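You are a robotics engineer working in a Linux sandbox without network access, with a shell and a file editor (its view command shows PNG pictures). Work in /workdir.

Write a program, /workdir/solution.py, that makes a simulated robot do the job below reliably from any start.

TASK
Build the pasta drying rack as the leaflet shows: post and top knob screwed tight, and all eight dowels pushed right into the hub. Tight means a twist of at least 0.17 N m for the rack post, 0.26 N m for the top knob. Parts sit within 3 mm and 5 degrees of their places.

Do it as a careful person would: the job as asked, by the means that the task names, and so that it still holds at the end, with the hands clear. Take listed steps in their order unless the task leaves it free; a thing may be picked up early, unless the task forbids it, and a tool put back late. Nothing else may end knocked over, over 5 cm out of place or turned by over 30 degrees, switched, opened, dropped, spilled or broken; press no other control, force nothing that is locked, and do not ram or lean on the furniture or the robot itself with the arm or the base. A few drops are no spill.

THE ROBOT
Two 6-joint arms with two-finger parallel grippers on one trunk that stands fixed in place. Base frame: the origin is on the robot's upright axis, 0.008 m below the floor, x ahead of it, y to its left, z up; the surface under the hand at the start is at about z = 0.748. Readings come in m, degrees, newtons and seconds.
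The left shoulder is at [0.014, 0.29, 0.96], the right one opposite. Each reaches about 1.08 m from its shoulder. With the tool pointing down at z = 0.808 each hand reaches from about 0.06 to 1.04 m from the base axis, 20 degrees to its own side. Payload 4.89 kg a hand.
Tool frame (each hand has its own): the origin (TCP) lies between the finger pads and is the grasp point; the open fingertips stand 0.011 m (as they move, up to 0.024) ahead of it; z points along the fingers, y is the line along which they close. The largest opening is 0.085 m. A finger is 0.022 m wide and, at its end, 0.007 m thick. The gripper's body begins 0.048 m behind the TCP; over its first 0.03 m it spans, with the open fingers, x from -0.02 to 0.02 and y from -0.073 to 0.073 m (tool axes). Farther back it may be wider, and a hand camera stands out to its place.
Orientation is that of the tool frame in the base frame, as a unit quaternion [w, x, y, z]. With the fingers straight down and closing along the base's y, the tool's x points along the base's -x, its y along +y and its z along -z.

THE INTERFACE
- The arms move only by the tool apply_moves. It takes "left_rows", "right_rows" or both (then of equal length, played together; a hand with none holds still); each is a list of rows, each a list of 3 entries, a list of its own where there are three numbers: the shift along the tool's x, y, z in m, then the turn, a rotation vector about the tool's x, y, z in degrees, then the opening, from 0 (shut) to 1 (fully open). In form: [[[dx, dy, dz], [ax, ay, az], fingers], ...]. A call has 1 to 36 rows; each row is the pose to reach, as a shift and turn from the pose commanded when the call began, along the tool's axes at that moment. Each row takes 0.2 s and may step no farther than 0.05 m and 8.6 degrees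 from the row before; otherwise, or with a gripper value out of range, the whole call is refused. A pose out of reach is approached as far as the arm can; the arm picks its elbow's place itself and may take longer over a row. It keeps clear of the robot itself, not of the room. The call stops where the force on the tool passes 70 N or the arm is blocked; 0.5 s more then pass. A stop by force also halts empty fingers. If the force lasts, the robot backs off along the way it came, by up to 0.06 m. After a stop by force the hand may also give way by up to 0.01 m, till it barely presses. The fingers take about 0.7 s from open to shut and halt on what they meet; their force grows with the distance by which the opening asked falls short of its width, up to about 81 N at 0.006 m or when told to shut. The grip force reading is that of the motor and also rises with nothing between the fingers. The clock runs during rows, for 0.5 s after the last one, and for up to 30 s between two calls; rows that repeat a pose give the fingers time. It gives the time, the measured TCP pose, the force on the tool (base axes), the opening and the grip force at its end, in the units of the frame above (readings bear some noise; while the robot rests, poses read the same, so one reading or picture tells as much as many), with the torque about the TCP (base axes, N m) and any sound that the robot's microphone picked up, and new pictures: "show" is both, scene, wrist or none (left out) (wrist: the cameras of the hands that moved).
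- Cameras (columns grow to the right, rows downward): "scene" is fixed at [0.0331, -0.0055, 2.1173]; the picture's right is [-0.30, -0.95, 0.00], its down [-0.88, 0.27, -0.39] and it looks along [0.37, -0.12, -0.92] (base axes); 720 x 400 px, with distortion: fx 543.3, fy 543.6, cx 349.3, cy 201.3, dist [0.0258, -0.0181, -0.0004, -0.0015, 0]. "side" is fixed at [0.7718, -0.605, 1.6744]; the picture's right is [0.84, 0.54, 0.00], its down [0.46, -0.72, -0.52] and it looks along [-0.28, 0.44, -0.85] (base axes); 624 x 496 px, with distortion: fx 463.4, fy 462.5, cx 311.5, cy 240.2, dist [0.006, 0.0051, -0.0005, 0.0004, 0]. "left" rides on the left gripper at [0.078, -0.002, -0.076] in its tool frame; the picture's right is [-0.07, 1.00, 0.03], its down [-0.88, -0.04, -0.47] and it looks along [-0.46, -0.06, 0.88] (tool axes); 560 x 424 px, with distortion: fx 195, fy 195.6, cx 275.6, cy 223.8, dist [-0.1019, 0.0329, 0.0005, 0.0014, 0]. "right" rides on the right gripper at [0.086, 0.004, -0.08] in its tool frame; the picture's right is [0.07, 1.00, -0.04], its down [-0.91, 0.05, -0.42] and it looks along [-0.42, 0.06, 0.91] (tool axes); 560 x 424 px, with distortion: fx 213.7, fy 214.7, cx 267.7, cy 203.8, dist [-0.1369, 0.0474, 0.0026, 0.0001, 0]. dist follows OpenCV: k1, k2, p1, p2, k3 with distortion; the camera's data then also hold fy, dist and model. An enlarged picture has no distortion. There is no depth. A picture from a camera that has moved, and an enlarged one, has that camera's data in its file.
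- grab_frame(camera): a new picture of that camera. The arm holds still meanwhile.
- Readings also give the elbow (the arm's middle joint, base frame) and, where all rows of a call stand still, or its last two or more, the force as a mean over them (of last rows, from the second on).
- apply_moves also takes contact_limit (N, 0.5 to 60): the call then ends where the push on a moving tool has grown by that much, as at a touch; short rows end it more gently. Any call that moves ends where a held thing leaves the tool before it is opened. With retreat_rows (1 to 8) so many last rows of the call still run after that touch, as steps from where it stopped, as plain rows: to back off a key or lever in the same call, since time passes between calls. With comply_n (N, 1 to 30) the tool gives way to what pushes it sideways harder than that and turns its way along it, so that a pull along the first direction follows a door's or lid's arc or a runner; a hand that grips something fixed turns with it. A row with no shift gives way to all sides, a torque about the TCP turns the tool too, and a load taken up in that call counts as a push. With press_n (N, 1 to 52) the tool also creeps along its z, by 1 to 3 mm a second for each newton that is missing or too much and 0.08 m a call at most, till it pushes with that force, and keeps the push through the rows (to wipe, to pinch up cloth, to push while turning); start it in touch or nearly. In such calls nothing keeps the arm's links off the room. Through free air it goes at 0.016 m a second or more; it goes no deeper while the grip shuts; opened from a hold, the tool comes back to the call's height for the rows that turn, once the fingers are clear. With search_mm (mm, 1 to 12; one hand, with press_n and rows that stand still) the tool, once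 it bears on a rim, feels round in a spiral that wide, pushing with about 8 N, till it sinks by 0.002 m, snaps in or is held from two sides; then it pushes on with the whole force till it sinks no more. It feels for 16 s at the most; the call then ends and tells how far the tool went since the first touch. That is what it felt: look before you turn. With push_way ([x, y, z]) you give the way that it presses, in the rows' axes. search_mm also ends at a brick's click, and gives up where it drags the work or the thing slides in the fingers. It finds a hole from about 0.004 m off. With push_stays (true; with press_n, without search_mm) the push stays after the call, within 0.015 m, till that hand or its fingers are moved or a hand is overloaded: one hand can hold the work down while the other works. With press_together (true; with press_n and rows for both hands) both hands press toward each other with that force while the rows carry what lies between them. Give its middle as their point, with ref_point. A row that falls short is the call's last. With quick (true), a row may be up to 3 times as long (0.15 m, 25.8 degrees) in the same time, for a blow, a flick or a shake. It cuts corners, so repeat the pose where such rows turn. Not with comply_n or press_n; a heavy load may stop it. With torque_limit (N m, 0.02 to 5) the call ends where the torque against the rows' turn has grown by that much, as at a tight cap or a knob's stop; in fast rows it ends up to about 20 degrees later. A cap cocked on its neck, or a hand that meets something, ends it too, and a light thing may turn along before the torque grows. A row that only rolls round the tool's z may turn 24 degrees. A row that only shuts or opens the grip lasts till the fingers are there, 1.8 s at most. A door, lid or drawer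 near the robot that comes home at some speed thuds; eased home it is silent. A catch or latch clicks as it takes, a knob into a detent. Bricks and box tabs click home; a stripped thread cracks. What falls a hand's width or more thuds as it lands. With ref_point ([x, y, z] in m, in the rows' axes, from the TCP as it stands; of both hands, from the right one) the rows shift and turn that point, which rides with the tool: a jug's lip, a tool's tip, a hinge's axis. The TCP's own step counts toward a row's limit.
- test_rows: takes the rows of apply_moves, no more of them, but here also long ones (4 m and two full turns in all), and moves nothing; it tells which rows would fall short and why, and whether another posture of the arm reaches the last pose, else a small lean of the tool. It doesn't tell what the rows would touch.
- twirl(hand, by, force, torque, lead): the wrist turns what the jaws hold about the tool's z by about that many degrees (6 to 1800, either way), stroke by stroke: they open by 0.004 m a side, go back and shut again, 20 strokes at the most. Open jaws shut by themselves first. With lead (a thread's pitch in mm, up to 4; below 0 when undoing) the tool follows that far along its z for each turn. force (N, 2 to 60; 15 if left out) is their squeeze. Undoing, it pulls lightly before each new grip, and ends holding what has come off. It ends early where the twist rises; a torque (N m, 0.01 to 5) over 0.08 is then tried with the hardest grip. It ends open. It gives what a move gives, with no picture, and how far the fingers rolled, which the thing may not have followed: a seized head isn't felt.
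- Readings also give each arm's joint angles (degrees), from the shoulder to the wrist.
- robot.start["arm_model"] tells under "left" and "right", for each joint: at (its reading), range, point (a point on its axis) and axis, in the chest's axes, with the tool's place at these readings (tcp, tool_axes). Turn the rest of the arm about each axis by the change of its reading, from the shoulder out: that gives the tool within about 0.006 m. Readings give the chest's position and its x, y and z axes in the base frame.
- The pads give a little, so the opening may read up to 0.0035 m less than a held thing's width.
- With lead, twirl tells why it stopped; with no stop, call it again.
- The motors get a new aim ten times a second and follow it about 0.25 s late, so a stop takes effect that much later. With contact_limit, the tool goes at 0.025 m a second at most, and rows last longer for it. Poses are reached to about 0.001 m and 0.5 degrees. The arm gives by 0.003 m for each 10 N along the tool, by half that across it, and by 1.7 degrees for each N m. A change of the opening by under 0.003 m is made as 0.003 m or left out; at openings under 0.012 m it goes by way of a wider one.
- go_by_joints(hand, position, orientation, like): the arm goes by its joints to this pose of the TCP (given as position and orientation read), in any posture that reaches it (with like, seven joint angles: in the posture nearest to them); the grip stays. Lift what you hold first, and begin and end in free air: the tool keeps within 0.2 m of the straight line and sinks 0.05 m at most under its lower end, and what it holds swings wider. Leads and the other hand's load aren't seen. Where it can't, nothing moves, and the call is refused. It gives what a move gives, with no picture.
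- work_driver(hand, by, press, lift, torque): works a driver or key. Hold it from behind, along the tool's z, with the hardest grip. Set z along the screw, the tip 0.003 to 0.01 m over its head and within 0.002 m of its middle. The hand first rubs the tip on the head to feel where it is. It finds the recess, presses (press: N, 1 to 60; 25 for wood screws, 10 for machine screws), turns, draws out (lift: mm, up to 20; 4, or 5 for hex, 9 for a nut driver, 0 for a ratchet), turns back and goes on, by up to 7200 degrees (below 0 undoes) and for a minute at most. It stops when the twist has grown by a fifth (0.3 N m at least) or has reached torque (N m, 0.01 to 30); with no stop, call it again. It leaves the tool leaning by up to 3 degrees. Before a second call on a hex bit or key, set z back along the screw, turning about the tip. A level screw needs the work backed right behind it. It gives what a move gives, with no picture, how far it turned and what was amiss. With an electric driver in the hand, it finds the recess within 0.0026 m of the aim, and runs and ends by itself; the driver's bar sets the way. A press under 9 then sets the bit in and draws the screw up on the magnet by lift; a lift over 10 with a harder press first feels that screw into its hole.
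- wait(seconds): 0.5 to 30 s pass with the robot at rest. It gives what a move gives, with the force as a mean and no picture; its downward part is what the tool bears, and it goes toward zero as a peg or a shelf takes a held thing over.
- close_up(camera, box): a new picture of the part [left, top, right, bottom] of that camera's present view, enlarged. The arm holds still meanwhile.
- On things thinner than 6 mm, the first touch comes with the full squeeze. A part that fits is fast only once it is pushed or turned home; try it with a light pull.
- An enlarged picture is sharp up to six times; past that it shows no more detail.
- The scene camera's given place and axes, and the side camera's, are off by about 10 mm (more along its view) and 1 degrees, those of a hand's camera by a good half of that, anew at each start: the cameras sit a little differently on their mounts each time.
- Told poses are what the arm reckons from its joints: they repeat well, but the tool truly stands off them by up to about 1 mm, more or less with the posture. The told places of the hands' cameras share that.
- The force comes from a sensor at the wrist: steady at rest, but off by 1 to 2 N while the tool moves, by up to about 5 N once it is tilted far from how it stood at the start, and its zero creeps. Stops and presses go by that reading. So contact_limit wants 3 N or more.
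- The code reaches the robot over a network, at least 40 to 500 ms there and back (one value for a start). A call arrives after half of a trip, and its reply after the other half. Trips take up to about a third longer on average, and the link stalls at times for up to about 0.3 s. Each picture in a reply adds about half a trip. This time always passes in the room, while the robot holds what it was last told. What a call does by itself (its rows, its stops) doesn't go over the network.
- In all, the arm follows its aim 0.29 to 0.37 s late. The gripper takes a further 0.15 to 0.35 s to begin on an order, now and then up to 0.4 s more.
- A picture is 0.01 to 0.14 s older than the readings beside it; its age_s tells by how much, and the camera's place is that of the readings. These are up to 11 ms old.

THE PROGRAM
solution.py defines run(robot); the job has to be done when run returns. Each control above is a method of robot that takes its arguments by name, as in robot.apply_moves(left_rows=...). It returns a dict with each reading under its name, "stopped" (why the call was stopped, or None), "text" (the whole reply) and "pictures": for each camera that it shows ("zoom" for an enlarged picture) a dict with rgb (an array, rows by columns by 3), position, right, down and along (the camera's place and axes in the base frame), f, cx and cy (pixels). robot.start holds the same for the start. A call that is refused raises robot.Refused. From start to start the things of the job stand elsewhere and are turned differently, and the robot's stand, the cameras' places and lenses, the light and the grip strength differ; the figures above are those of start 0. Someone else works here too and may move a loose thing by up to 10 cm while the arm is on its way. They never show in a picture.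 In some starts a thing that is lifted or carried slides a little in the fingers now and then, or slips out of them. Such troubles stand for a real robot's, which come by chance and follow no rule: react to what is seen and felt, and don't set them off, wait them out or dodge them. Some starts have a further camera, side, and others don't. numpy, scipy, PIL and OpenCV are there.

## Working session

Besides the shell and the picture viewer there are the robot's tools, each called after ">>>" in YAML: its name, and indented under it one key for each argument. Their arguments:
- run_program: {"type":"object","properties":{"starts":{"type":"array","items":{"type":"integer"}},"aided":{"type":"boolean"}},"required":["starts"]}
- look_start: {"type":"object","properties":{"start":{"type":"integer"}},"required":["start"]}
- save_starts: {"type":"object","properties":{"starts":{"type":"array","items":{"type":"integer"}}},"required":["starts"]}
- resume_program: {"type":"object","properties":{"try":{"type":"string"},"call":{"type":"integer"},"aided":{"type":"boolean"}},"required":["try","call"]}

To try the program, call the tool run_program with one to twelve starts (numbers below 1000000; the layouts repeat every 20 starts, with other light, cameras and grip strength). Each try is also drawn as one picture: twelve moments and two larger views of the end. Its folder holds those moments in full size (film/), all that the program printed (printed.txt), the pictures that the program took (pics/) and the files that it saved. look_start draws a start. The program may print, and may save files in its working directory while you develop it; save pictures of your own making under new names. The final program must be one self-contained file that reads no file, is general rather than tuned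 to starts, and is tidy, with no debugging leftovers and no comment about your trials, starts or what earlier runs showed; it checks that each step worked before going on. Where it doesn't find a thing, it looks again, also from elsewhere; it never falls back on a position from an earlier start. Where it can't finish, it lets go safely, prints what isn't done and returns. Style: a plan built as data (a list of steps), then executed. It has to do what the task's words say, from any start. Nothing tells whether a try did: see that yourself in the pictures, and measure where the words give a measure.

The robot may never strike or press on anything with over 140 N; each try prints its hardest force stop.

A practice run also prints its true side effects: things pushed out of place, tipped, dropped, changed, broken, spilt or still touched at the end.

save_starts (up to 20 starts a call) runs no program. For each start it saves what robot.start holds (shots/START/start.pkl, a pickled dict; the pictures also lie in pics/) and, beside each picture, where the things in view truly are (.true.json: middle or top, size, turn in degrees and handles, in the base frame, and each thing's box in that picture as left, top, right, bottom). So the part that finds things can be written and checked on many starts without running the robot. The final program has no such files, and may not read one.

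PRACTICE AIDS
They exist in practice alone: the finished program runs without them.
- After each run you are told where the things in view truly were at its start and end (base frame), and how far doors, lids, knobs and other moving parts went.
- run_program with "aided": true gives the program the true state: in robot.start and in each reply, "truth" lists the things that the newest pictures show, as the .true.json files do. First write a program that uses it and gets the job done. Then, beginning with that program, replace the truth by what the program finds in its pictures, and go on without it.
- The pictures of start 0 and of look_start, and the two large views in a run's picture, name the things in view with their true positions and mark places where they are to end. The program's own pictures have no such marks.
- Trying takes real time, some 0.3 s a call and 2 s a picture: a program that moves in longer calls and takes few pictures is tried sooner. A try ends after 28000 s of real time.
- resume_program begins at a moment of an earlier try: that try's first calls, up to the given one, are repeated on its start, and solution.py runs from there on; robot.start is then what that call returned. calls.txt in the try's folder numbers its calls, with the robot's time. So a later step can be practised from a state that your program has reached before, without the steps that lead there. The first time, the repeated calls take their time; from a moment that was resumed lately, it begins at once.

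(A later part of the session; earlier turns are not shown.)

```bash
cd /workdir && d=$(ls -d runs/* | tail -1); cut -c1-220 $d/log.txt | head -70
```

```text
[0 0s] == STEP 0 find the parts real 0
[0 0s]   route right 2 crowding 27.81 ends [27.814 14.698]
[2 2s]   route left 3 crowding 14.69 ends [14.547 14.693]
[4 6s]   route left 2 crowding 14.96 ends [14.692 14.959]
[6 9s]   route left 2 crowding 14.96 ends [14.963 14.693]
[7 12s]   route right 2 crowding 14.96 ends [14.706 14.958]
[9 16s]   route right 2 crowding 14.97 ends [14.973 14.698]
[10 19s] spots {'post': [(648, 274)], 'hub': [(576, -16)], 'dowel': [(614, 236), (460, -488), (584, 200), (446, -392), (548, 172), (464, -438), (494, -526), (678, 174)], 'knob': [(634, -386)]}
[15 32s]   route left 3 crowding 8.26 ends [0.046 8.262]
[17 37s]   route left 3 crowding 8.33 ends [8.329 0.039]
[22 45s] calibrated left [-1.628  3.431 -2.02 ] s 1.0828 foot at [ 0.659 -0.197  0.765] axis [0. 0. 1.] sup 1.00 err [ 0.2 -0.1  0.4] true yaw 9.0 tilt 0
[35 68s] calibrated right [ 1.819 -1.192 -5.441] s 1.0825 foot at [ 0.659 -0.197  0.765] axis [0. 0. 1.] sup 1.00 err [ 0.4 -0.1  0.5] true yaw 9.0 tilt 0
[35 68s] spots {'post': [(442, -34)], 'hub': [(574, -20)], 'dowel': [(438, -394), (464, -486), (456, -440), (560, 164), (626, 228), (596, 192), (482, -530), (656, 264)], 'knob': [(634, -384)]}
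[35 68s] == STEP 1 stand the post on the foot's stud real 51
[38 79s] locate post at [ 0.452 -0.051  0.784] axis [ 0.307 -0.952  0.003] sup 0.73 err [-2.6  8.5 -0.3] true yaw 18.0 tilt 90
[38 79s] grasp cost 0.10 right yaw 56 tilt -35
[45 95s] fetched right w 0.032 in_hand [80.188 -0.    63.453] [-0.82   0.    -0.572]
[46 100s]     ['follow', 'play'] r 19 [0.5826, -0.2249, 0.9109] F [0.9, 0.9, -4.0] T [-0.07, -0.18, -0.06] w 0.032 33.2
[47 100s] load post at [ 0.589 -0.222  0.954] axis [0.002 0.002 1.   ] sup 0.98 err [ 1.3  0.6 -0.3] true yaw 24.0 tilt 0 in_hand [80.319 -0.047 64.494] [-0.821 -0.    -0.571]
[48 100s] rack right foot at [ 0.659 -0.197  0.766] axis [ 0. -0.  1.] sup 1.00 err [0.2 0.4 0.8] true yaw 9.0 tilt 0 yaw 0.0
[49 102s]     ['follow', 'play'] r 4 [0.6521, -0.199, 0.9068] F [0.6, 0.1, -4.0] T [-0.03, -0.23, 0.01] w 0.032 33.6
[50 103s]     ['follow', 'play'] r 2 [0.6522, -0.1991, 0.892] F [1.1, 0.5, -3.2] T [-0.08, -0.13, 0.0] w 0.032 34.0
[51 104s]     ['follow', 'play'] r 2 [0.6534, -0.1988, 0.8905] F [0.8, 0.5, -3.5] T [-0.05, -0.14, -0.03] w 0.032 33.7
[52 105s]     ['follow', 'play'] r 2 [0.6527, -0.1991, 0.891] F [1.0, 0.6, -3.6] T [-0.05, -0.14, -0.03] w 0.032 34.0
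[53 108s]   note ["stopped in row 10 (right hand): the force on the tool changed by as much as was asked; the commanded pose now lies on the row's line, as far along as "]
[53 108s]     ['feel', 'play'] r 11 [0.6526, -0.199, 0.8797] F [1.2, 0.4, -1.1] T [-0.09, -0.05, -0.02] w 0.032 33.2
[55 111s] == STEP 2 screw the post tight real 74
[57 116s] rack right post at [ 0.659 -0.197  0.922] axis [-0.  0.  1.] sup 0.91 err [0.8 0.4 0.3] true yaw 24.0 tilt 0 yaw 0.0
[61 122s] stance right tilt 0 -180 150
[62 124s]     ['swing_to', 'play'] r 7 [0.6592, -0.1965, 1.0418] F [-0.1, 0.1, 0.4] T [-0.01, -0.02, 0.01] w 0.032 0.1
[63 126s]     ['grip', 'play'] r 1 [0.6592, -0.197, 1.0417] F [-0.2, -0.6, 0.2] T [0.02, -0.01, 0.03] w 0.0148 17.4
[64 130s]     ['swing_to', 'play'] r 16 [0.659, -0.1965, 1.0402] F [0.4, -0.5, 1.0] T [0.02, 0.03, 0.01] w 0.0148 17.9
[65 131s]     ['grip', 'play'] r 1 [0.6591, -0.1965, 1.0402] F [0.0, -0.2, 0.8] T [0.04, 0.0, -0.01] w 0.0296 0.1
[66 135s]     ['swing_to', 'play'] r 16 [0.6591, -0.1964, 1.0402] F [-0.6, -0.5, 0.0] T [0.06, -0.11, 0.02] w 0.0296 0.1
[67 138s]     ['grip', 'play'] r 1 [0.659, -0.1967, 1.0404] F [1.0, -2.7, 0.5] T [0.03, -0.06, 0.02] w 0.0152 19.7
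[68 142s]     ['swing_to', 'play'] r 16 [0.6589, -0.1967, 1.0393] F [0.1, 0.2, 0.3] T [-0.1, -0.02, 0.02] w 0.0152 19.7
[69 143s]     ['grip', 'play'] r 1 [0.6589, -0.1967, 1.0393] F [0.3, 0.4, 0.9] T [-0.09, 0.02, 0.01] w 0.0296 0.0
[70 147s]     ['swing_to', 'play'] r 16 [0.6589, -0.1967, 1.0394] F [0.2, -0.1, 0.4] T [0.01, 0.01, 0.0] w 0.0296 0.0
[71 149s]     ['grip', 'play'] r 1 [0.6588, -0.1971, 1.0393] F [0.0, -0.6, 0.1] T [0.02, 0.01, 0.01] w 0.0152 17.9
[72 153s]     ['swing_to', 'play'] r 16 [0.6585, -0.1967, 1.0381] F [0.2, -0.7, 0.5] T [-0.01, 0.04, 0.01] w 0.0152 17.4
[73 154s]     ['grip', 'play'] r 1 [0.6585, -0.1967, 1.0381] F [-0.2, -0.4, 0.5] T [0.04, -0.03, 0.0] w 0.0296 0.1
[74 158s]     ['swing_to', 'play'] r 16 [0.6585, -0.1967, 1.0381] F [0.0, -0.2, 0.2] T [0.01, -0.02, 0.01] w 0.0296 0.0
[75 160s]     ['grip', 'play'] r 1 [0.6586, -0.1969, 1.0382] F [-2.8, -1.7, 0.5] T [0.01, -0.05, 0.02] w 0.0148 17.9
[76 162s]     ['swing_to', 'play'] r 8 [0.6581, -0.197, 1.0374] F [-3.1, -1.5, 0.4] T [-0.08, 0.18, 0.01] w 0.0148 17.9
[77 168s]   note ['stopped in row 23 (right hand): the torque grew by the amount asked; the commanded pose is now the measured one']
[77 168s]     ['swing_to', 'play'] r 29 [0.6586, -0.1966, 1.0369] F [-0.2, -0.1, 0.2] T [0.0, -0.03, -0.14] w 0.0148 18.1
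[77 168s] screw_down turned 1279.6666616679818
[83 177s]    twist 0.15 at 26.0 [-1.4 -1.2 16.4]
[84 178s]    twist 0.24 at 22.0 [-1.7 -0.4 16.1]
[85 180s]    twist 0.18 at 18.0 [-2.2 -1.2 16.3]
[86 181s]    twist 0.23 at 14.0 [ 0.8  0.9 15.4]
[87 183s]    twist 0.27 at 10.0 [ 1.6  0.4 15.9]
[88 184s]    twist 0.30 at 6.0 [ 1.6  0.8 15.8]
[89 186s]    twist 0.28 at 4.7 [ 1.2  0.4 15.7]
[90 187s]    twist 0.27 at 3.3 [ 1.   0.2 16.1]
[91 188s]    twist 0.25 at -0.7 [ 0.8  0.2 15.5]
[92 190s]    twist 0.24 at -4.7 [ 1.4 -0.1 14.3]
[93 191s]    twist 0.18 at -8.7 [ 3.2 -1.1 14.2]
[94 193s]    twist 0.16 at -12.7 [ 2.8 -1.4 13.6]
[95 194s]    twist 0.28 at -16.7 [ 2.1 -1.8 13.8]
[96 196s]    twist 0.27 at -18.0 [ 2.4 -1.7 14.2]
[97 197s]    twist 0.30 at -22.0 [ 2.6 -1.5 13.5]
[98 198s]    twist 0.25 at -23.3 [ 1.9 -1.6 14.1]
[100 201s] tighten 0.27983451314738117
[102 204s] == STEP 3 slide the hub onto the post real 134
[105 209s] locate hub at [ 0.575 -0.018  0.77 ] axis [-0.001 -0.001  1.   ] sup 0.93 err [0.5 0.7 0.5] true yaw -90.0 tilt 0
[105 209s] grasp cost 0.96 left yaw -55 tilt 28
[113 229s] fetched left w 0.038 in_hand [18.551 -0.    50.441] [-0.464  0.    -0.886]
[114 233s]     ['follow', 'play'] l 14 [0.6016, -0.2433, 1.1419] F [0.3, -0.3, -0.2] T [0.07, 0.04, -0.01] w 0.038 33.0
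[115 233s] load hub at [ 0.606 -0.248  1.11 ] axis [0.005 0.012 1.   ] sup 0.85 err [0.2 0.5 0.4] true yaw -78.0 tilt 1 in_hand [18.678 -0.263 50.282] [-0.464  0.005 -0.886]
```

```bash
cd /workdir && wc -l src/*.py dev/*.py && tail -n +70 runs/020_start100/log.txt
```

```text
    27 src/00_head.py
   103 src/10_geometry.py
    84 src/20_arm.py
    51 src/30_view.py
   142 src/40_fit.py
    42 src/42_shapes.py
   105 src/45_find.py
   114 src/50_room.py
   148 src/60_hand.py
   325 src/70_bench.py
   524 src/80_job.py
    52 dev/collect.py
    23 dev/collect2.py
    15 dev/ds.py
    37 dev/dv.py
    25 dev/e1.py
    15 dev/e10.py
    29 dev/e2.py
    23 dev/e3.py
    16 dev/e4.py
    22 dev/e5.py
    27 dev/e6.py
    18 dev/e7.py
    26 dev/e8.py
    26 dev/e9.py
    17 dev/kin0.py
    83 dev/lib0.py
    20 dev/mont.py
    23 dev/stats.py
    16 dev/tile.py
    98 dev/wrap.py
  2276 total
[115 233s] load hub at [ 0.606 -0.248  1.11 ] axis [0.005 0.012 1.   ] sup 0.85 err [0.2 0.5 0.4] true yaw -78.0 tilt 1 in_hand [18.678 -0.263 50.282] [-0.464  0.005 -0.886]
[116 233s] rack left post at [ 0.658 -0.198  0.917] axis [-0.  0.  1.] sup 0.90 err [ 1.   0.1 -0.2] true yaw 178.0 tilt 0 yaw 0.0
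[117 235s]     ['follow', 'play'] l 4 [0.6553, -0.1916, 1.1361] F [0.2, -0.9, -0.5] T [0.09, 0.0, 0.03] w 0.038 31.9
[118 236s]     ['follow', 'play'] l 2 [0.6545, -0.1921, 1.121] F [0.1, -0.7, 0.0] T [0.1, 0.03, 0.02] w 0.038 32.9
[119 238s]     ['follow', 'play'] l 2 [0.6531, -0.1932, 1.1206] F [0.5, -0.9, -0.1] T [0.13, 0.09, -0.01] w 0.038 32.4
[120 239s]     ['follow', 'play'] l 2 [0.6531, -0.1932, 1.1206] F [0.4, -1.1, -0.2] T [0.15, 0.06, 0.0] w 0.038 33.0
[121 240s]     ['follow', 'play'] l 2 [0.6542, -0.1927, 1.1203] F [0.3, -0.5, -0.7] T [0.05, 0.01, -0.01] w 0.038 32.9
[122 244s]   note ["stopped in row 15 (left hand): the force on the tool changed by as much as was asked; the commanded pose now lies on the row's line, as far along as t"]
[122 244s]     ['feel', 'play'] l 36 [0.6533, -0.1929, 1.1029] F [-0.2, -0.3, -0.5] T [0.06, 0.21, -0.06] w 0.038 32.5
[123 246s]     ['follow', 'play'] l 9 [0.6541, -0.1926, 1.1406] F [0.6, -0.7, 0.1] T [0.12, 0.08, -0.03] w 0.038 33.4
[123 246s]   route left 3 crowding 5.56 ends [5.565 0.016]
[124 253s]     ['follow', 'play'] l 26 [0.5995, -0.2458, 1.1416] F [0.8, -0.4, -0.6] T [0.03, 0.07, -0.01] w 0.0368 29.3
[125 253s] load hub at [ 0.603 -0.249  1.11 ] axis [0.    0.011 1.   ] sup 0.86 err [0.2 0.5 0.9] true yaw -73.0 tilt 1 in_hand [20.082 -0.278 49.773] [-0.459  0.012 -0.888]
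[126 253s] rack left post at [ 0.658 -0.198  0.917] axis [0. 0. 1.] sup 0.89 err [ 1.   0.2 -0. ] true yaw 178.0 tilt 0 yaw 0.0
[127 255s]     ['follow', 'play'] l 4 [0.6537, -0.1947, 1.1365] F [0.2, -1.1, -0.3] T [0.17, 0.01, 0.03] w 0.0368 30.1
[128 256s]     ['follow', 'play'] l 2 [0.654, -0.1946, 1.1219] F [0.3, -1.1, -0.2] T [0.15, 0.05, 0.03] w 0.0368 29.7
[129 257s]     ['follow', 'play'] l 2 [0.6539, -0.1945, 1.1206] F [0.4, -0.5, 0.0] T [0.07, 0.09, -0.02] w 0.0368 29.9
[130 258s]     ['follow', 'play'] l 2 [0.6547, -0.1941, 1.1205] F [0.2, -0.7, -0.4] T [0.09, 0.02, 0.0] w 0.0368 30.2
[131 260s]     ['follow', 'play'] l 2 [0.6539, -0.1946, 1.1216] F [1.0, -0.7, -0.7] T [0.07, 0.13, -0.04] w 0.0368 30.2
[132 268s]     ['feel', 'play'] l 36 [0.6538, -0.1941, 1.0684] F [0.0, -0.4, -0.3] T [0.05, 0.05, 0.01] w 0.0368 30.0
[133 270s]   note ["stopped in row 7 (left hand): the force on the tool changed by as much as was asked; the commanded pose now lies on the row's line, as far along as th"]
[133 270s]     ['feel', 'play'] l 7 [0.6538, -0.1941, 1.0643] F [0.5, -1.0, 1.3] T [0.11, 0.07, 0.02] w 0.0368 29.7
[135 273s] == STEP 4 push dowel 1 into the hub real 180
[138 281s] rack right hub at [ 0.657 -0.198  1.032] axis [-0.001  0.001  1.   ] sup 0.87 err [-0.5  0.3  0.4] true yaw -73.0 tilt 0 yaw 61.7
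[142 286s] stance right tilt 0 -180 150
[145 293s] rack left hub at [ 0.658 -0.198  1.032] axis [0.001 0.001 1.   ] sup 0.94 err [-0.1  0.   0.1] true yaw -73.0 tilt 0 yaw 62.2
[146 293s] rack right hub at [ 0.658 -0.198  1.032] axis [-0.001  0.001  1.   ] sup 0.95 err [-0.3  0.4  0.5] true yaw -73.0 tilt 0 yaw 61.7
[146 293s] team way -66 offset [-0.243  0.398  0.33 ]
[149 296s] locate dowel at [0.558 0.164 0.773] axis [-0.715  0.699 -0.013] sup 1.00 err [ 0.3  0.3 -0.9] true yaw -134.0 tilt 90
[149 296s] grasp cost 0.09 left yaw -29 tilt 25
[156 308s] fetched left w 0.0127 in_hand [-97.687   0.     63.151] [ 0.905  0.    -0.425]
[161 314s] rack right hub at [ 0.658 -0.198  1.032] axis [-0.001  0.001  1.   ] sup 0.94 err [-0.4  0.5  0.4] true yaw -66.0 tilt 0 yaw 69.0
[163 317s] rack right hub at [ 0.657 -0.198  1.032] axis [-0.001  0.001  1.   ] sup 0.95 err [-0.5  0.4  0.5] true yaw -66.0 tilt 0 yaw 69.0
[165 319s] load dowel at [ 0.594 -0.055  1.025] axis [-0.406  0.914  0.017] sup 0.98 err [0.2 0.9 1.8] true yaw -156.0 tilt 90 in_hand [-97.312   0.256  63.065] [ 0.899 -0.001 -0.438]
[170 324s] load dowel at [ 0.604 -0.077  1.023] axis [-0.405  0.914 -0.011] sup 0.97 err [-0.1  0.9  1.3] true yaw -156.0 tilt 89 in_hand [-96.957   0.35   63.555] [ 0.9   -0.002 -0.436]
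[171 325s]     ['weigh', 'play'] l 3 [0.5923, -0.0515, 1.0374] F [0.5, -0.7, 0.1] T [0.12, 0.08, -0.02] w 0.0127 33.7
[172 327s]     ['g', 'push_home'] l 3 [0.5938, -0.0544, 1.0371] F [0.1, -0.5, 0.2] T [0.1, 0.03, -0.01] w 0.0127 33.6
[172 327s]     ['g', 'push_home'] r 3 [0.6579, -0.1973, 1.0609] F [-0.1, 0.0, 0.6] T [0.0, 0.0, 0.0] w 0.0387 33.4
[173 328s]     ['g', 'push_home'] l 3 [0.5946, -0.0563, 1.037] F [0.7, -0.3, 0.5] T [0.09, 0.1, -0.05] w 0.0127 33.4
[173 328s]     ['g', 'push_home'] r 3 [0.6579, -0.1973, 1.0609] F [0.1, -0.2, 0.8] T [0.03, 0.0, 0.0] w 0.0387 33.3
[174 330s]     ['g', 'push_home'] l 3 [0.5955, -0.0594, 1.0373] F [0.9, -0.4, 0.6] T [0.1, 0.11, -0.03] w 0.0127 33.5
[174 330s]     ['g', 'push_home'] r 3 [0.6579, -0.1974, 1.0609] F [-0.3, -0.3, 1.0] T [0.02, -0.04, 0.01] w 0.0387 33.4
[175 331s]     ['g', 'push_home'] l 3 [0.5965, -0.061, 1.0369] F [0.7, 0.0, 0.0] T [0.16, 0.1, 0.0] w 0.0127 33.8
[175 331s]     ['g', 'push_home'] r 3 [0.6579, -0.1974, 1.0609] F [-0.3, -0.8, 0.5] T [0.04, -0.03, 0.03] w 0.0387 33.1
[176 332s]     ['g', 'push_home'] l 3 [0.5978, -0.0634, 1.0371] F [0.3, 0.1, -1.1] T [0.16, 0.08, -0.06] w 0.0127 33.4
[176 332s]     ['g', 'push_home'] r 3 [0.6579, -0.1975, 1.0609] F [-0.2, -0.9, 0.9] T [0.04, -0.06, 0.0] w 0.0387 33.3
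[177 334s]     ['g', 'push_home'] l 3 [0.5981, -0.0636, 1.0372] F [-2.6, 5.2, -0.2] T [0.12, 0.08, -0.12] w 0.0127 33.8
[177 334s]     ['g', 'push_home'] r 3 [0.6581, -0.1977, 1.061] F [0.8, -2.8, 0.6] T [0.05, -0.07, -0.03] w 0.0387 33.7
[178 336s]     ['g', 'push_home'] l 3 [0.598, -0.0637, 1.0372] F [-4.5, 10.1, -0.3] T [0.16, 0.06, -0.12] w 0.0127 34.2
[178 336s]     ['g', 'push_home'] r 3 [0.658, -0.1976, 1.061] F [3.6, -5.9, 0.7] T [-0.06, 0.0, 0.0] w 0.0387 33.6
[179 337s]     ['g', 'push_home'] l 3 [0.5982, -0.0639, 1.0373] F [-6.4, 12.7, 0.3] T [0.15, 0.07, -0.14] w 0.0127 33.7
[179 337s]     ['g', 'push_home'] r 3 [0.6579, -0.1977, 1.0612] F [4.9, -8.7, 0.9] T [-0.11, -0.11, -0.02] w 0.0387 33.4
[180 338s]     ['g', 'push_home'] l 3 [0.5982, -0.0638, 1.0374] F [-8.8, 16.5, 0.1] T [0.22, 0.05, -0.17] w 0.0127 33.7
[180 338s]     ['g', 'push_home'] r 3 [0.6577, -0.1974, 1.0612] F [6.8, -12.2, 2.1] T [-0.21, -0.24, -0.02] w 0.0387 34.2
[181 340s]     ['g', 'push_home'] l 3 [0.5987, -0.0643, 1.0377] F [-11.0, 21.1, 0.9] T [0.26, 0.13, -0.23] w 0.0127 33.4
[181 340s]     ['g', 'push_home'] r 3 [0.658, -0.1978, 1.0614] F [7.2, -16.2, 1.6] T [-0.35, -0.22, -0.04] w 0.0387 33.4
[182 341s]     ['g', 'push_home'] l 3 [0.5988, -0.0641, 1.0379] F [-12.7, 23.2, 1.0] T [0.32, 0.17, -0.33] w 0.0127 33.9
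[182 341s]     ['g', 'push_home'] r 3 [0.6576, -0.1977, 1.0613] F [9.2, -17.6, 0.9] T [-0.39, -0.24, -0.07] w 0.0387 33.9
[183 343s]     ['g', 'push_home'] l 3 [0.5988, -0.0648, 1.038] F [-14.2, 27.2, 1.1] T [0.36, 0.21, -0.31] w 0.0127 33.7
[183 343s]     ['g', 'push_home'] r 3 [0.6577, -0.198, 1.0612] F [9.1, -23.4, 1.0] T [-0.42, -0.23, -0.03] w 0.0387 33.8
[184 344s]     ['g', 'push_home'] l 3 [0.5986, -0.0648, 1.0383] F [-14.8, 29.5, 1.3] T [0.36, 0.24, -0.32] w 0.0127 34.1
[184 344s]     ['g', 'push_home'] r 3 [0.6576, -0.198, 1.0611] F [11.5, -26.9, 1.3] T [-0.35, -0.22, -0.02] w 0.0387 33.7
[185 345s]     ['g', 'push_home'] l 3 [0.5987, -0.0647, 1.0384] F [-16.5, 32.4, 1.8] T [0.41, 0.25, -0.34] w 0.0127 33.8
[185 345s]     ['g', 'push_home'] r 3 [0.6576, -0.1979, 1.0611] F [13.3, -29.5, 1.1] T [-0.38, -0.21, -0.04] w 0.0387 34.0
[186 347s]     ['g', 'push_home'] l 3 [0.5985, -0.0647, 1.0387] F [-17.5, 36.1, 1.8] T [0.44, 0.28, -0.31] w 0.0127 33.8
[186 347s]     ['g', 'push_home'] r 3 [0.6575, -0.1977, 1.0611] F [15.4, -34.2, 1.1] T [-0.34, -0.22, 0.0] w 0.0387 33.5
[187 348s]     ['g', 'push_home'] l 3 [0.5987, -0.0649, 1.0393] F [-18.5, 38.2, 1.7] T [0.64, 0.38, -0.31] w 0.0127 33.4
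[187 348s]     ['g', 'push_home'] r 3 [0.6574, -0.1976, 1.0611] F [17.0, -37.3, 0.5] T [-0.32, -0.26, -0.02] w 0.0387 34.2
[188 350s]     ['g', 'push_home'] l 3 [0.6002, -0.0673, 1.0391] F [-15.8, 34.1, 0.9] T [0.65, 0.44, -0.26] w 0.0127 33.8
[188 350s]     ['g', 'push_home'] r 3 [0.6573, -0.1975, 1.0611] F [16.5, -36.1, 1.0] T [-0.42, -0.28, -0.03] w 0.0387 33.6
[189 351s]     ['g', 'push_home'] l 3 [0.6015, -0.0699, 1.0389] F [-15.6, 33.6, 0.2] T [0.68, 0.45, -0.23] w 0.0127 33.6
[189 351s]     ['g', 'push_home'] r 3 [0.6572, -0.1969, 1.0613] F [16.8, -35.5, 0.9] T [-0.52, -0.3, -0.04] w 0.0387 34.0
[190 352s]     ['g', 'push_home'] l 3 [0.6029, -0.0728, 1.0394] F [-15.3, 32.1, -0.2] T [0.67, 0.41, -0.22] w 0.0127 33.3
[190 352s]     ['g', 'push_home'] r 3 [0.6572, -0.1967, 1.0614] F [15.4, -34.8, 0.8] T [-0.47, -0.34, -0.05] w 0.0387 33.9
[191 354s]     ['g', 'push_home'] l 3 [0.6036, -0.0758, 1.0394] F [-16.1, 35.3, 0.3] T [0.64, 0.35, -0.11] w 0.0127 34.0
[191 354s]     ['g', 'push_home'] r 3 [0.6572, -0.1974, 1.0613] F [14.7, -35.4, 0.7] T [-0.47, -0.33, -0.01] w 0.0387 34.1
[192 355s]     ['g', 'push_home'] l 3 [0.6044, -0.0768, 1.0393] F [-19.4, 39.6, 1.5] T [0.6, 0.3, -0.19] w 0.0127 33.3
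[192 355s]     ['g', 'push_home'] r 3 [0.6575, -0.1976, 1.0613] F [16.2, -36.1, 0.3] T [-0.43, -0.21, -0.05] w 0.0387 33.5
[193 357s]     ['g', 'push_home'] l 3 [0.6048, -0.0785, 1.0396] F [-18.2, 39.9, 1.1] T [0.71, 0.35, -0.1] w 0.0127 34.2
[193 357s]     ['g', 'push_home'] r 3 [0.6574, -0.1976, 1.0613] F [15.4, -36.9, 0.5] T [-0.36, -0.28, -0.02] w 0.0387 33.7
[194 358s]     ['g', 'push_home'] l 3 [0.6055, -0.0792, 1.0395] F [-21.2, 43.3, 0.6] T [0.63, 0.31, -0.22] w 0.0127 33.8
[194 358s]     ['g', 'push_home'] r 3 [0.6579, -0.1988, 1.0613] F [17.1, -39.2, 0.5] T [-0.37, -0.23, -0.09] w 0.0387 33.1
[195 359s]     ['g', 'push_home'] l 3 [0.6053, -0.0791, 1.0394] F [-21.7, 47.2, 0.7] T [0.6, 0.32, -0.22] w 0.0127 34.0
[195 359s]     ['g', 'push_home'] r 3 [0.6578, -0.1984, 1.0613] F [18.1, -45.2, 0.7] T [-0.46, -0.3, 0.01] w 0.0387 33.8
[196 361s]     ['g', 'push_home'] l 3 [0.6052, -0.079, 1.0393] F [-22.0, 47.5, 0.7] T [0.64, 0.33, -0.19] w 0.0127 33.8
[196 361s]     ['g', 'push_home'] r 3 [0.6577, -0.1983, 1.0612] F [20.0, -47.9, 0.7] T [-0.52, -0.3, -0.01] w 0.0387 33.7
[197 362s]     ['g', 'push_home'] l 3 [0.6051, -0.0782, 1.0395] F [-23.0, 49.9, 0.8] T [0.68, 0.36, -0.21] w 0.0127 34.2
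[197 362s]     ['g', 'push_home'] r 3 [0.6577, -0.1972, 1.0613] F [22.1, -50.3, 0.6] T [-0.6, -0.36, 0.01] w 0.0387 33.7
[198 364s]     ['g', 'push_home'] l 4 [0.6039, -0.0788, 1.0405] F [1.3, 1.4, 0.6] T [0.35, 0.13, 0.17] w 0.0127 33.7
[198 364s]     ['g', 'push_home'] r 4 [0.658, -0.1988, 1.0613] F [1.4, -4.2, 0.4] T [-0.31, -0.12, 0.0] w 0.0387 33.4
[198 364s] push (np.float64(0.02987734580957403), np.True_) of 0.028
[200 367s] == STEP 5 push dowel 2 into the hub real 272
[203 370s] locate dowel at [0.595 0.192 0.773] axis [-0.714  0.7   -0.015] sup 1.00 err [-0.4  0.2 -0.6] true yaw -134.0 tilt 90
[203 370s] grasp cost 0.10 left yaw -26 tilt 25
[210 382s] fetched left w 0.0127 in_hand [-97.895   0.     62.242] [ 0.907  0.    -0.42 ]
[215 391s] rack right hub at [ 0.656 -0.199  1.033] axis [-0.005  0.004  1.   ] sup 0.97 err [0.4 0.1 0.7] true yaw -156.0 tilt 0 yaw -21.3
[217 394s] rack right hub at [ 0.657 -0.199  1.033] axis [-0.004  0.004  1.   ] sup 0.96 err [-0.2  0.9  0.6] true yaw -156.0 tilt 0 yaw -21.4
[219 396s] load dowel at [ 0.594 -0.056  1.024] axis [-0.401  0.916  0.002] sup 0.98 err [0.  0.7 1.1] true yaw -156.0 tilt 90 in_hand [-97.739   0.276  61.952] [ 0.904 -0.001 -0.428]
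[224 401s] load dowel at [ 0.605 -0.079  1.023] axis [-0.403  0.915 -0.004] sup 0.97 err [-0.5  1.2  1.3] true yaw -156.0 tilt 89 in_hand [-97.578   0.452  62.286] [ 0.903 -0.002 -0.43 ]
[225 403s]     ['weigh', 'play'] l 3 [0.5931, -0.0534, 1.037] F [0.8, -1.3, 0.3] T [0.22, 0.08, -0.04] w 0.0127 33.9
[226 404s]     ['g', 'push_home'] l 3 [0.5945, -0.0553, 1.0368] F [0.7, -1.4, 0.9] T [0.24, 0.09, -0.03] w 0.0127 33.9
[226 404s]     ['g', 'push_home'] r 3 [0.6586, -0.1983, 1.0613] F [3.5, -3.0, 0.4] T [0.03, -0.08, 0.02] w 0.0387 33.0
[227 405s]     ['g', 'push_home'] l 3 [0.5944, -0.0579, 1.0369] F [0.6, -0.9, 0.4] T [0.16, 0.06, -0.04] w 0.0127 34.0
[227 405s]     ['g', 'push_home'] r 3 [0.6586, -0.1983, 1.0613] F [3.4, -3.2, 0.2] T [0.06, -0.09, 0.01] w 0.0387 33.1
[228 407s]     ['g', 'push_home'] l 3 [0.5961, -0.0601, 1.0375] F [0.3, -1.1, 0.2] T [0.17, 0.02, -0.01] w 0.0127 34.2
[228 407s]     ['g', 'push_home'] r 3 [0.6586, -0.1983, 1.0613] F [3.6, -3.0, 0.2] T [0.02, -0.07, 0.02] w 0.0387 34.0
[229 408s]     ['g', 'push_home'] l 3 [0.5963, -0.0625, 1.0377] F [0.5, -0.8, 1.2] T [0.12, 0.05, -0.05] w 0.0127 33.9
[229 408s]     ['g', 'push_home'] r 3 [0.6587, -0.1982, 1.0613] F [4.0, -3.0, 0.5] T [-0.01, -0.06, 0.02] w 0.0387 33.3
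[230 410s]     ['g', 'push_home'] l 3 [0.5979, -0.0651, 1.0379] F [0.2, -0.1, 1.0] T [0.12, 0.01, -0.01] w 0.0127 33.8
[230 410s]     ['g', 'push_home'] r 3 [0.6587, -0.1983, 1.0613] F [3.6, -3.4, 0.3] T [0.02, -0.07, 0.01] w 0.0387 33.2
[231 411s]     ['g', 'push_home'] l 3 [0.5984, -0.0655, 1.0375] F [-2.2, 4.5, 1.6] T [0.0, 0.02, -0.1] w 0.0127 33.5
[231 411s]     ['g', 'push_home'] r 3 [0.659, -0.1987, 1.0613] F [4.9, -3.8, 0.3] T [-0.14, -0.1, -0.02] w 0.0387 33.9
[232 412s]     ['g', 'push_home'] l 3 [0.5982, -0.0657, 1.0378] F [-2.8, 6.3, 1.1] T [0.08, 0.0, -0.06] w 0.0127 34.5
[232 412s]     ['g', 'push_home'] r 3 [0.6589, -0.1987, 1.0613] F [7.4, -5.7, 0.5] T [-0.1, -0.08, 0.03] w 0.0387 33.0
[233 414s]     ['g', 'push_home'] l 3 [0.5987, -0.0655, 1.0379] F [-5.0, 9.5, 1.4] T [0.13, 0.04, -0.15] w 0.0127 34.2
[233 414s]     ['g', 'push_home'] r 3 [0.6589, -0.1984, 1.0614] F [7.4, -10.8, 0.3] T [-0.22, -0.17, -0.02] w 0.0387 32.9
[234 415s]     ['g', 'push_home'] l 3 [0.5989, -0.0656, 1.0382] F [-7.5, 15.2, 1.9] T [0.11, 0.01, -0.15] w 0.0127 33.7
[234 415s]     ['g', 'push_home'] r 3 [0.659, -0.1984, 1.0615] F [9.2, -14.7, 0.4] T [-0.24, -0.2, 0.04] w 0.0387 33.3
[235 417s]     ['g', 'push_home'] l 3 [0.599, -0.0655, 1.038] F [-8.1, 16.4, 3.3] T [0.11, 0.07, -0.15] w 0.0127 34.2
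[235 417s]     ['g', 'push_home'] r 3 [0.659, -0.1982, 1.0615] F [10.3, -16.6, 0.4] T [-0.3, -0.23, 0.02] w 0.0387 33.4
[236 418s]     ['g', 'push_home'] l 3 [0.599, -0.0657, 1.0385] F [-10.4, 21.9, 3.1] T [0.19, 0.07, -0.13] w 0.0127 33.3
[236 418s]     ['g', 'push_home'] r 3 [0.6591, -0.1982, 1.0615] F [12.2, -20.0, 0.5] T [-0.3, -0.17, 0.07] w 0.0387 33.8
[237 419s]     ['g', 'push_home'] l 3 [0.5992, -0.0656, 1.0388] F [-12.6, 26.0, 3.2] T [0.23, 0.13, -0.15] w 0.0127 33.6
[237 419s]     ['g', 'push_home'] r 3 [0.6591, -0.198, 1.0615] F [15.4, -24.3, 0.6] T [-0.28, -0.15, 0.06] w 0.0387 34.1
[238 421s]     ['g', 'push_home'] l 3 [0.5995, -0.0655, 1.039] F [-14.2, 28.4, 3.6] T [0.33, 0.14, -0.2] w 0.0127 34.5
[238 421s]     ['g', 'push_home'] r 3 [0.6591, -0.198, 1.0615] F [16.1, -26.8, 1.2] T [-0.27, -0.16, 0.04] w 0.0387 33.8
[239 422s]     ['g', 'push_home'] l 3 [0.5995, -0.0662, 1.0398] F [-16.0, 33.6, 3.3] T [0.5, 0.25, -0.2] w 0.0127 33.4
[239 422s]     ['g', 'push_home'] r 3 [0.6591, -0.1982, 1.0615] F [17.7, -30.2, 0.5] T [-0.16, -0.2, 0.04] w 0.0387 33.9
[240 424s]     ['g', 'push_home'] l 3 [0.5995, -0.0663, 1.0402] F [-15.8, 34.2, 2.6] T [0.61, 0.33, -0.19] w 0.0127 34.0
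[240 424s]     ['g', 'push_home'] r 3 [0.659, -0.198, 1.0615] F [18.7, -32.0, 0.7] T [-0.26, -0.19, 0.07] w 0.0387 34.1
[241 425s]     ['g', 'push_home'] l 3 [0.6005, -0.0676, 1.0406] F [-16.3, 34.9, 1.9] T [0.62, 0.36, -0.26] w 0.0127 33.0
[241 425s]     ['g', 'push_home'] r 3 [0.659, -0.1982, 1.0614] F [19.8, -34.6, 0.3] T [-0.27, -0.21, 0.04] w 0.0387 33.9
[242 426s]     ['g', 'push_home'] l 3 [0.6013, -0.0702, 1.0407] F [-15.1, 31.4, 1.1] T [0.69, 0.32, -0.2] w 0.0127 33.8
[242 426s]     ['g', 'push_home'] r 3 [0.6583, -0.198, 1.0616] F [17.3, -34.2, 0.4] T [-0.38, -0.33, 0.03] w 0.0387 33.7
[243 428s]     ['g', 'push_home'] l 3 [0.6025, -0.0732, 1.0409] F [-15.2, 31.8, 1.1] T [0.65, 0.32, -0.2] w 0.0127 33.9
[243 428s]     ['g', 'push_home'] r 3 [0.6582, -0.198, 1.0616] F [17.3, -33.7, 0.7] T [-0.32, -0.14, 0.06] w 0.0387 33.3
[244 429s]     ['g', 'push_home'] l 3 [0.603, -0.0744, 1.0412] F [-18.1, 38.1, 1.5] T [0.72, 0.41, -0.26] w 0.0127 34.0
[244 429s]     ['g', 'push_home'] r 3 [0.6585, -0.1989, 1.0613] F [17.7, -36.5, 0.3] T [-0.31, -0.27, -0.01] w 0.0387 34.2
[245 431s]     ['g', 'push_home'] l 3 [0.6035, -0.0757, 1.041] F [-17.4, 36.5, 1.7] T [0.59, 0.35, -0.26] w 0.0127 34.1
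[245 431s]     ['g', 'push_home'] r 3 [0.6584, -0.1987, 1.0613] F [18.5, -37.8, 0.6] T [-0.38, -0.26, 0.01] w 0.0387 33.8
[246 432s]     ['g', 'push_home'] l 3 [0.6041, -0.0772, 1.0409] F [-16.5, 35.6, 0.7] T [0.67, 0.35, -0.21] w 0.0127 34.1
[246 432s]     ['g', 'push_home'] r 3 [0.658, -0.1978, 1.0615] F [18.5, -37.3, 0.4] T [-0.46, -0.25, 0.03] w 0.0387 33.6
[247 433s]     ['g', 'push_home'] l 3 [0.6049, -0.0784, 1.0413] F [-19.8, 41.2, 1.6] T [0.68, 0.32, -0.23] w 0.0127 33.6
[247 433s]     ['g', 'push_home'] r 3 [0.6584, -0.1992, 1.0613] F [18.2, -39.3, 0.2] T [-0.34, -0.21, 0.02] w 0.0387 33.7
[248 435s]     ['g', 'push_home'] l 3 [0.605, -0.0784, 1.0412] F [-21.2, 44.0, 1.6] T [0.66, 0.33, -0.29] w 0.0127 34.5
[248 435s]     ['g', 'push_home'] r 3 [0.6582, -0.1991, 1.0612] F [21.5, -43.1, 0.5] T [-0.41, -0.21, 0.02] w 0.0387 34.2
[249 436s]     ['g', 'push_home'] l 4 [0.6026, -0.078, 1.0408] F [2.8, -1.6, -2.8] T [0.55, 0.21, 0.11] w 0.0127 33.3
[249 436s]     ['g', 'push_home'] r 4 [0.6576, -0.1988, 1.0616] F [0.9, -3.9, 2.5] T [-0.11, -0.14, 0.12] w 0.0387 33.5
[249 436s] push (np.float64(0.027121095451634842), np.True_) of 0.0273
[251 440s] == STEP 6 push dowel 3 into the hub real 358
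[254 443s] locate dowel at [0.626 0.229 0.773] axis [-0.714  0.7   -0.013] sup 1.00 err [-0.2  0.7 -0.5] true yaw -134.0 tilt 90
[254 443s] grasp cost 0.10 left yaw -22 tilt 25
[261 455s] fetched left w 0.0127 in_hand [-97.298   0.     63.058] [ 0.905 -0.    -0.424]
[266 465s] rack right hub at [ 0.656 -0.2    1.033] axis [-0.     0.007  1.   ] sup 0.95 err [0.1 0.1 0.8] true yaw 113.0 tilt 0 yaw -112.1
[268 468s] rack right hub at [ 0.656 -0.2    1.033] axis [-0.     0.007  1.   ] sup 0.95 err [0.  0.1 0.8] true yaw 113.0 tilt 0 yaw -112.1
[270 470s] load dowel at [ 0.595 -0.057  1.024] axis [-0.389  0.921  0.008] sup 0.96 err [0.1 0.2 1.9] true yaw -157.0 tilt 90 in_hand [-97.542   0.308  62.48 ] [ 0.901 -0.001 -0.434]
[275 475s] load dowel at [ 0.605 -0.078  1.024] axis [-0.39   0.921 -0.008] sup 0.99 err [0.5 0.6 2. ] true yaw -157.0 tilt 89 in_hand [-97.417   0.662  62.34 ] [ 0.901 -0.003 -0.435]
[280 480s] load dowel at [ 0.605 -0.079  1.022] axis [-0.383  0.924 -0.007] sup 1.00 err [0.5 1.4 1.4] true yaw -158.0 tilt 89 in_hand [-96.85    0.869  62.674] [ 0.9   -0.004 -0.436]
[285 485s] load dowel at [ 0.605 -0.079  1.023] axis [-0.39   0.921 -0.005] sup 0.99 err [0.2 1.3 0.7] true yaw -157.0 tilt 89 in_hand [-96.406   0.88   63.206] [ 0.899 -0.004 -0.437]
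[290 490s] load dowel at [ 0.605 -0.078  1.024] axis [-0.391  0.921 -0.002] sup 0.99 err [0.3 0.7 1.4] true yaw -157.0 tilt 89 in_hand [-96.806   0.925  62.903] [ 0.899 -0.004 -0.438]
[294 495s] PRINT push dowel 3 into the hub: the dowel cannot be lined up with its hole
[294 495s] END real 421
```

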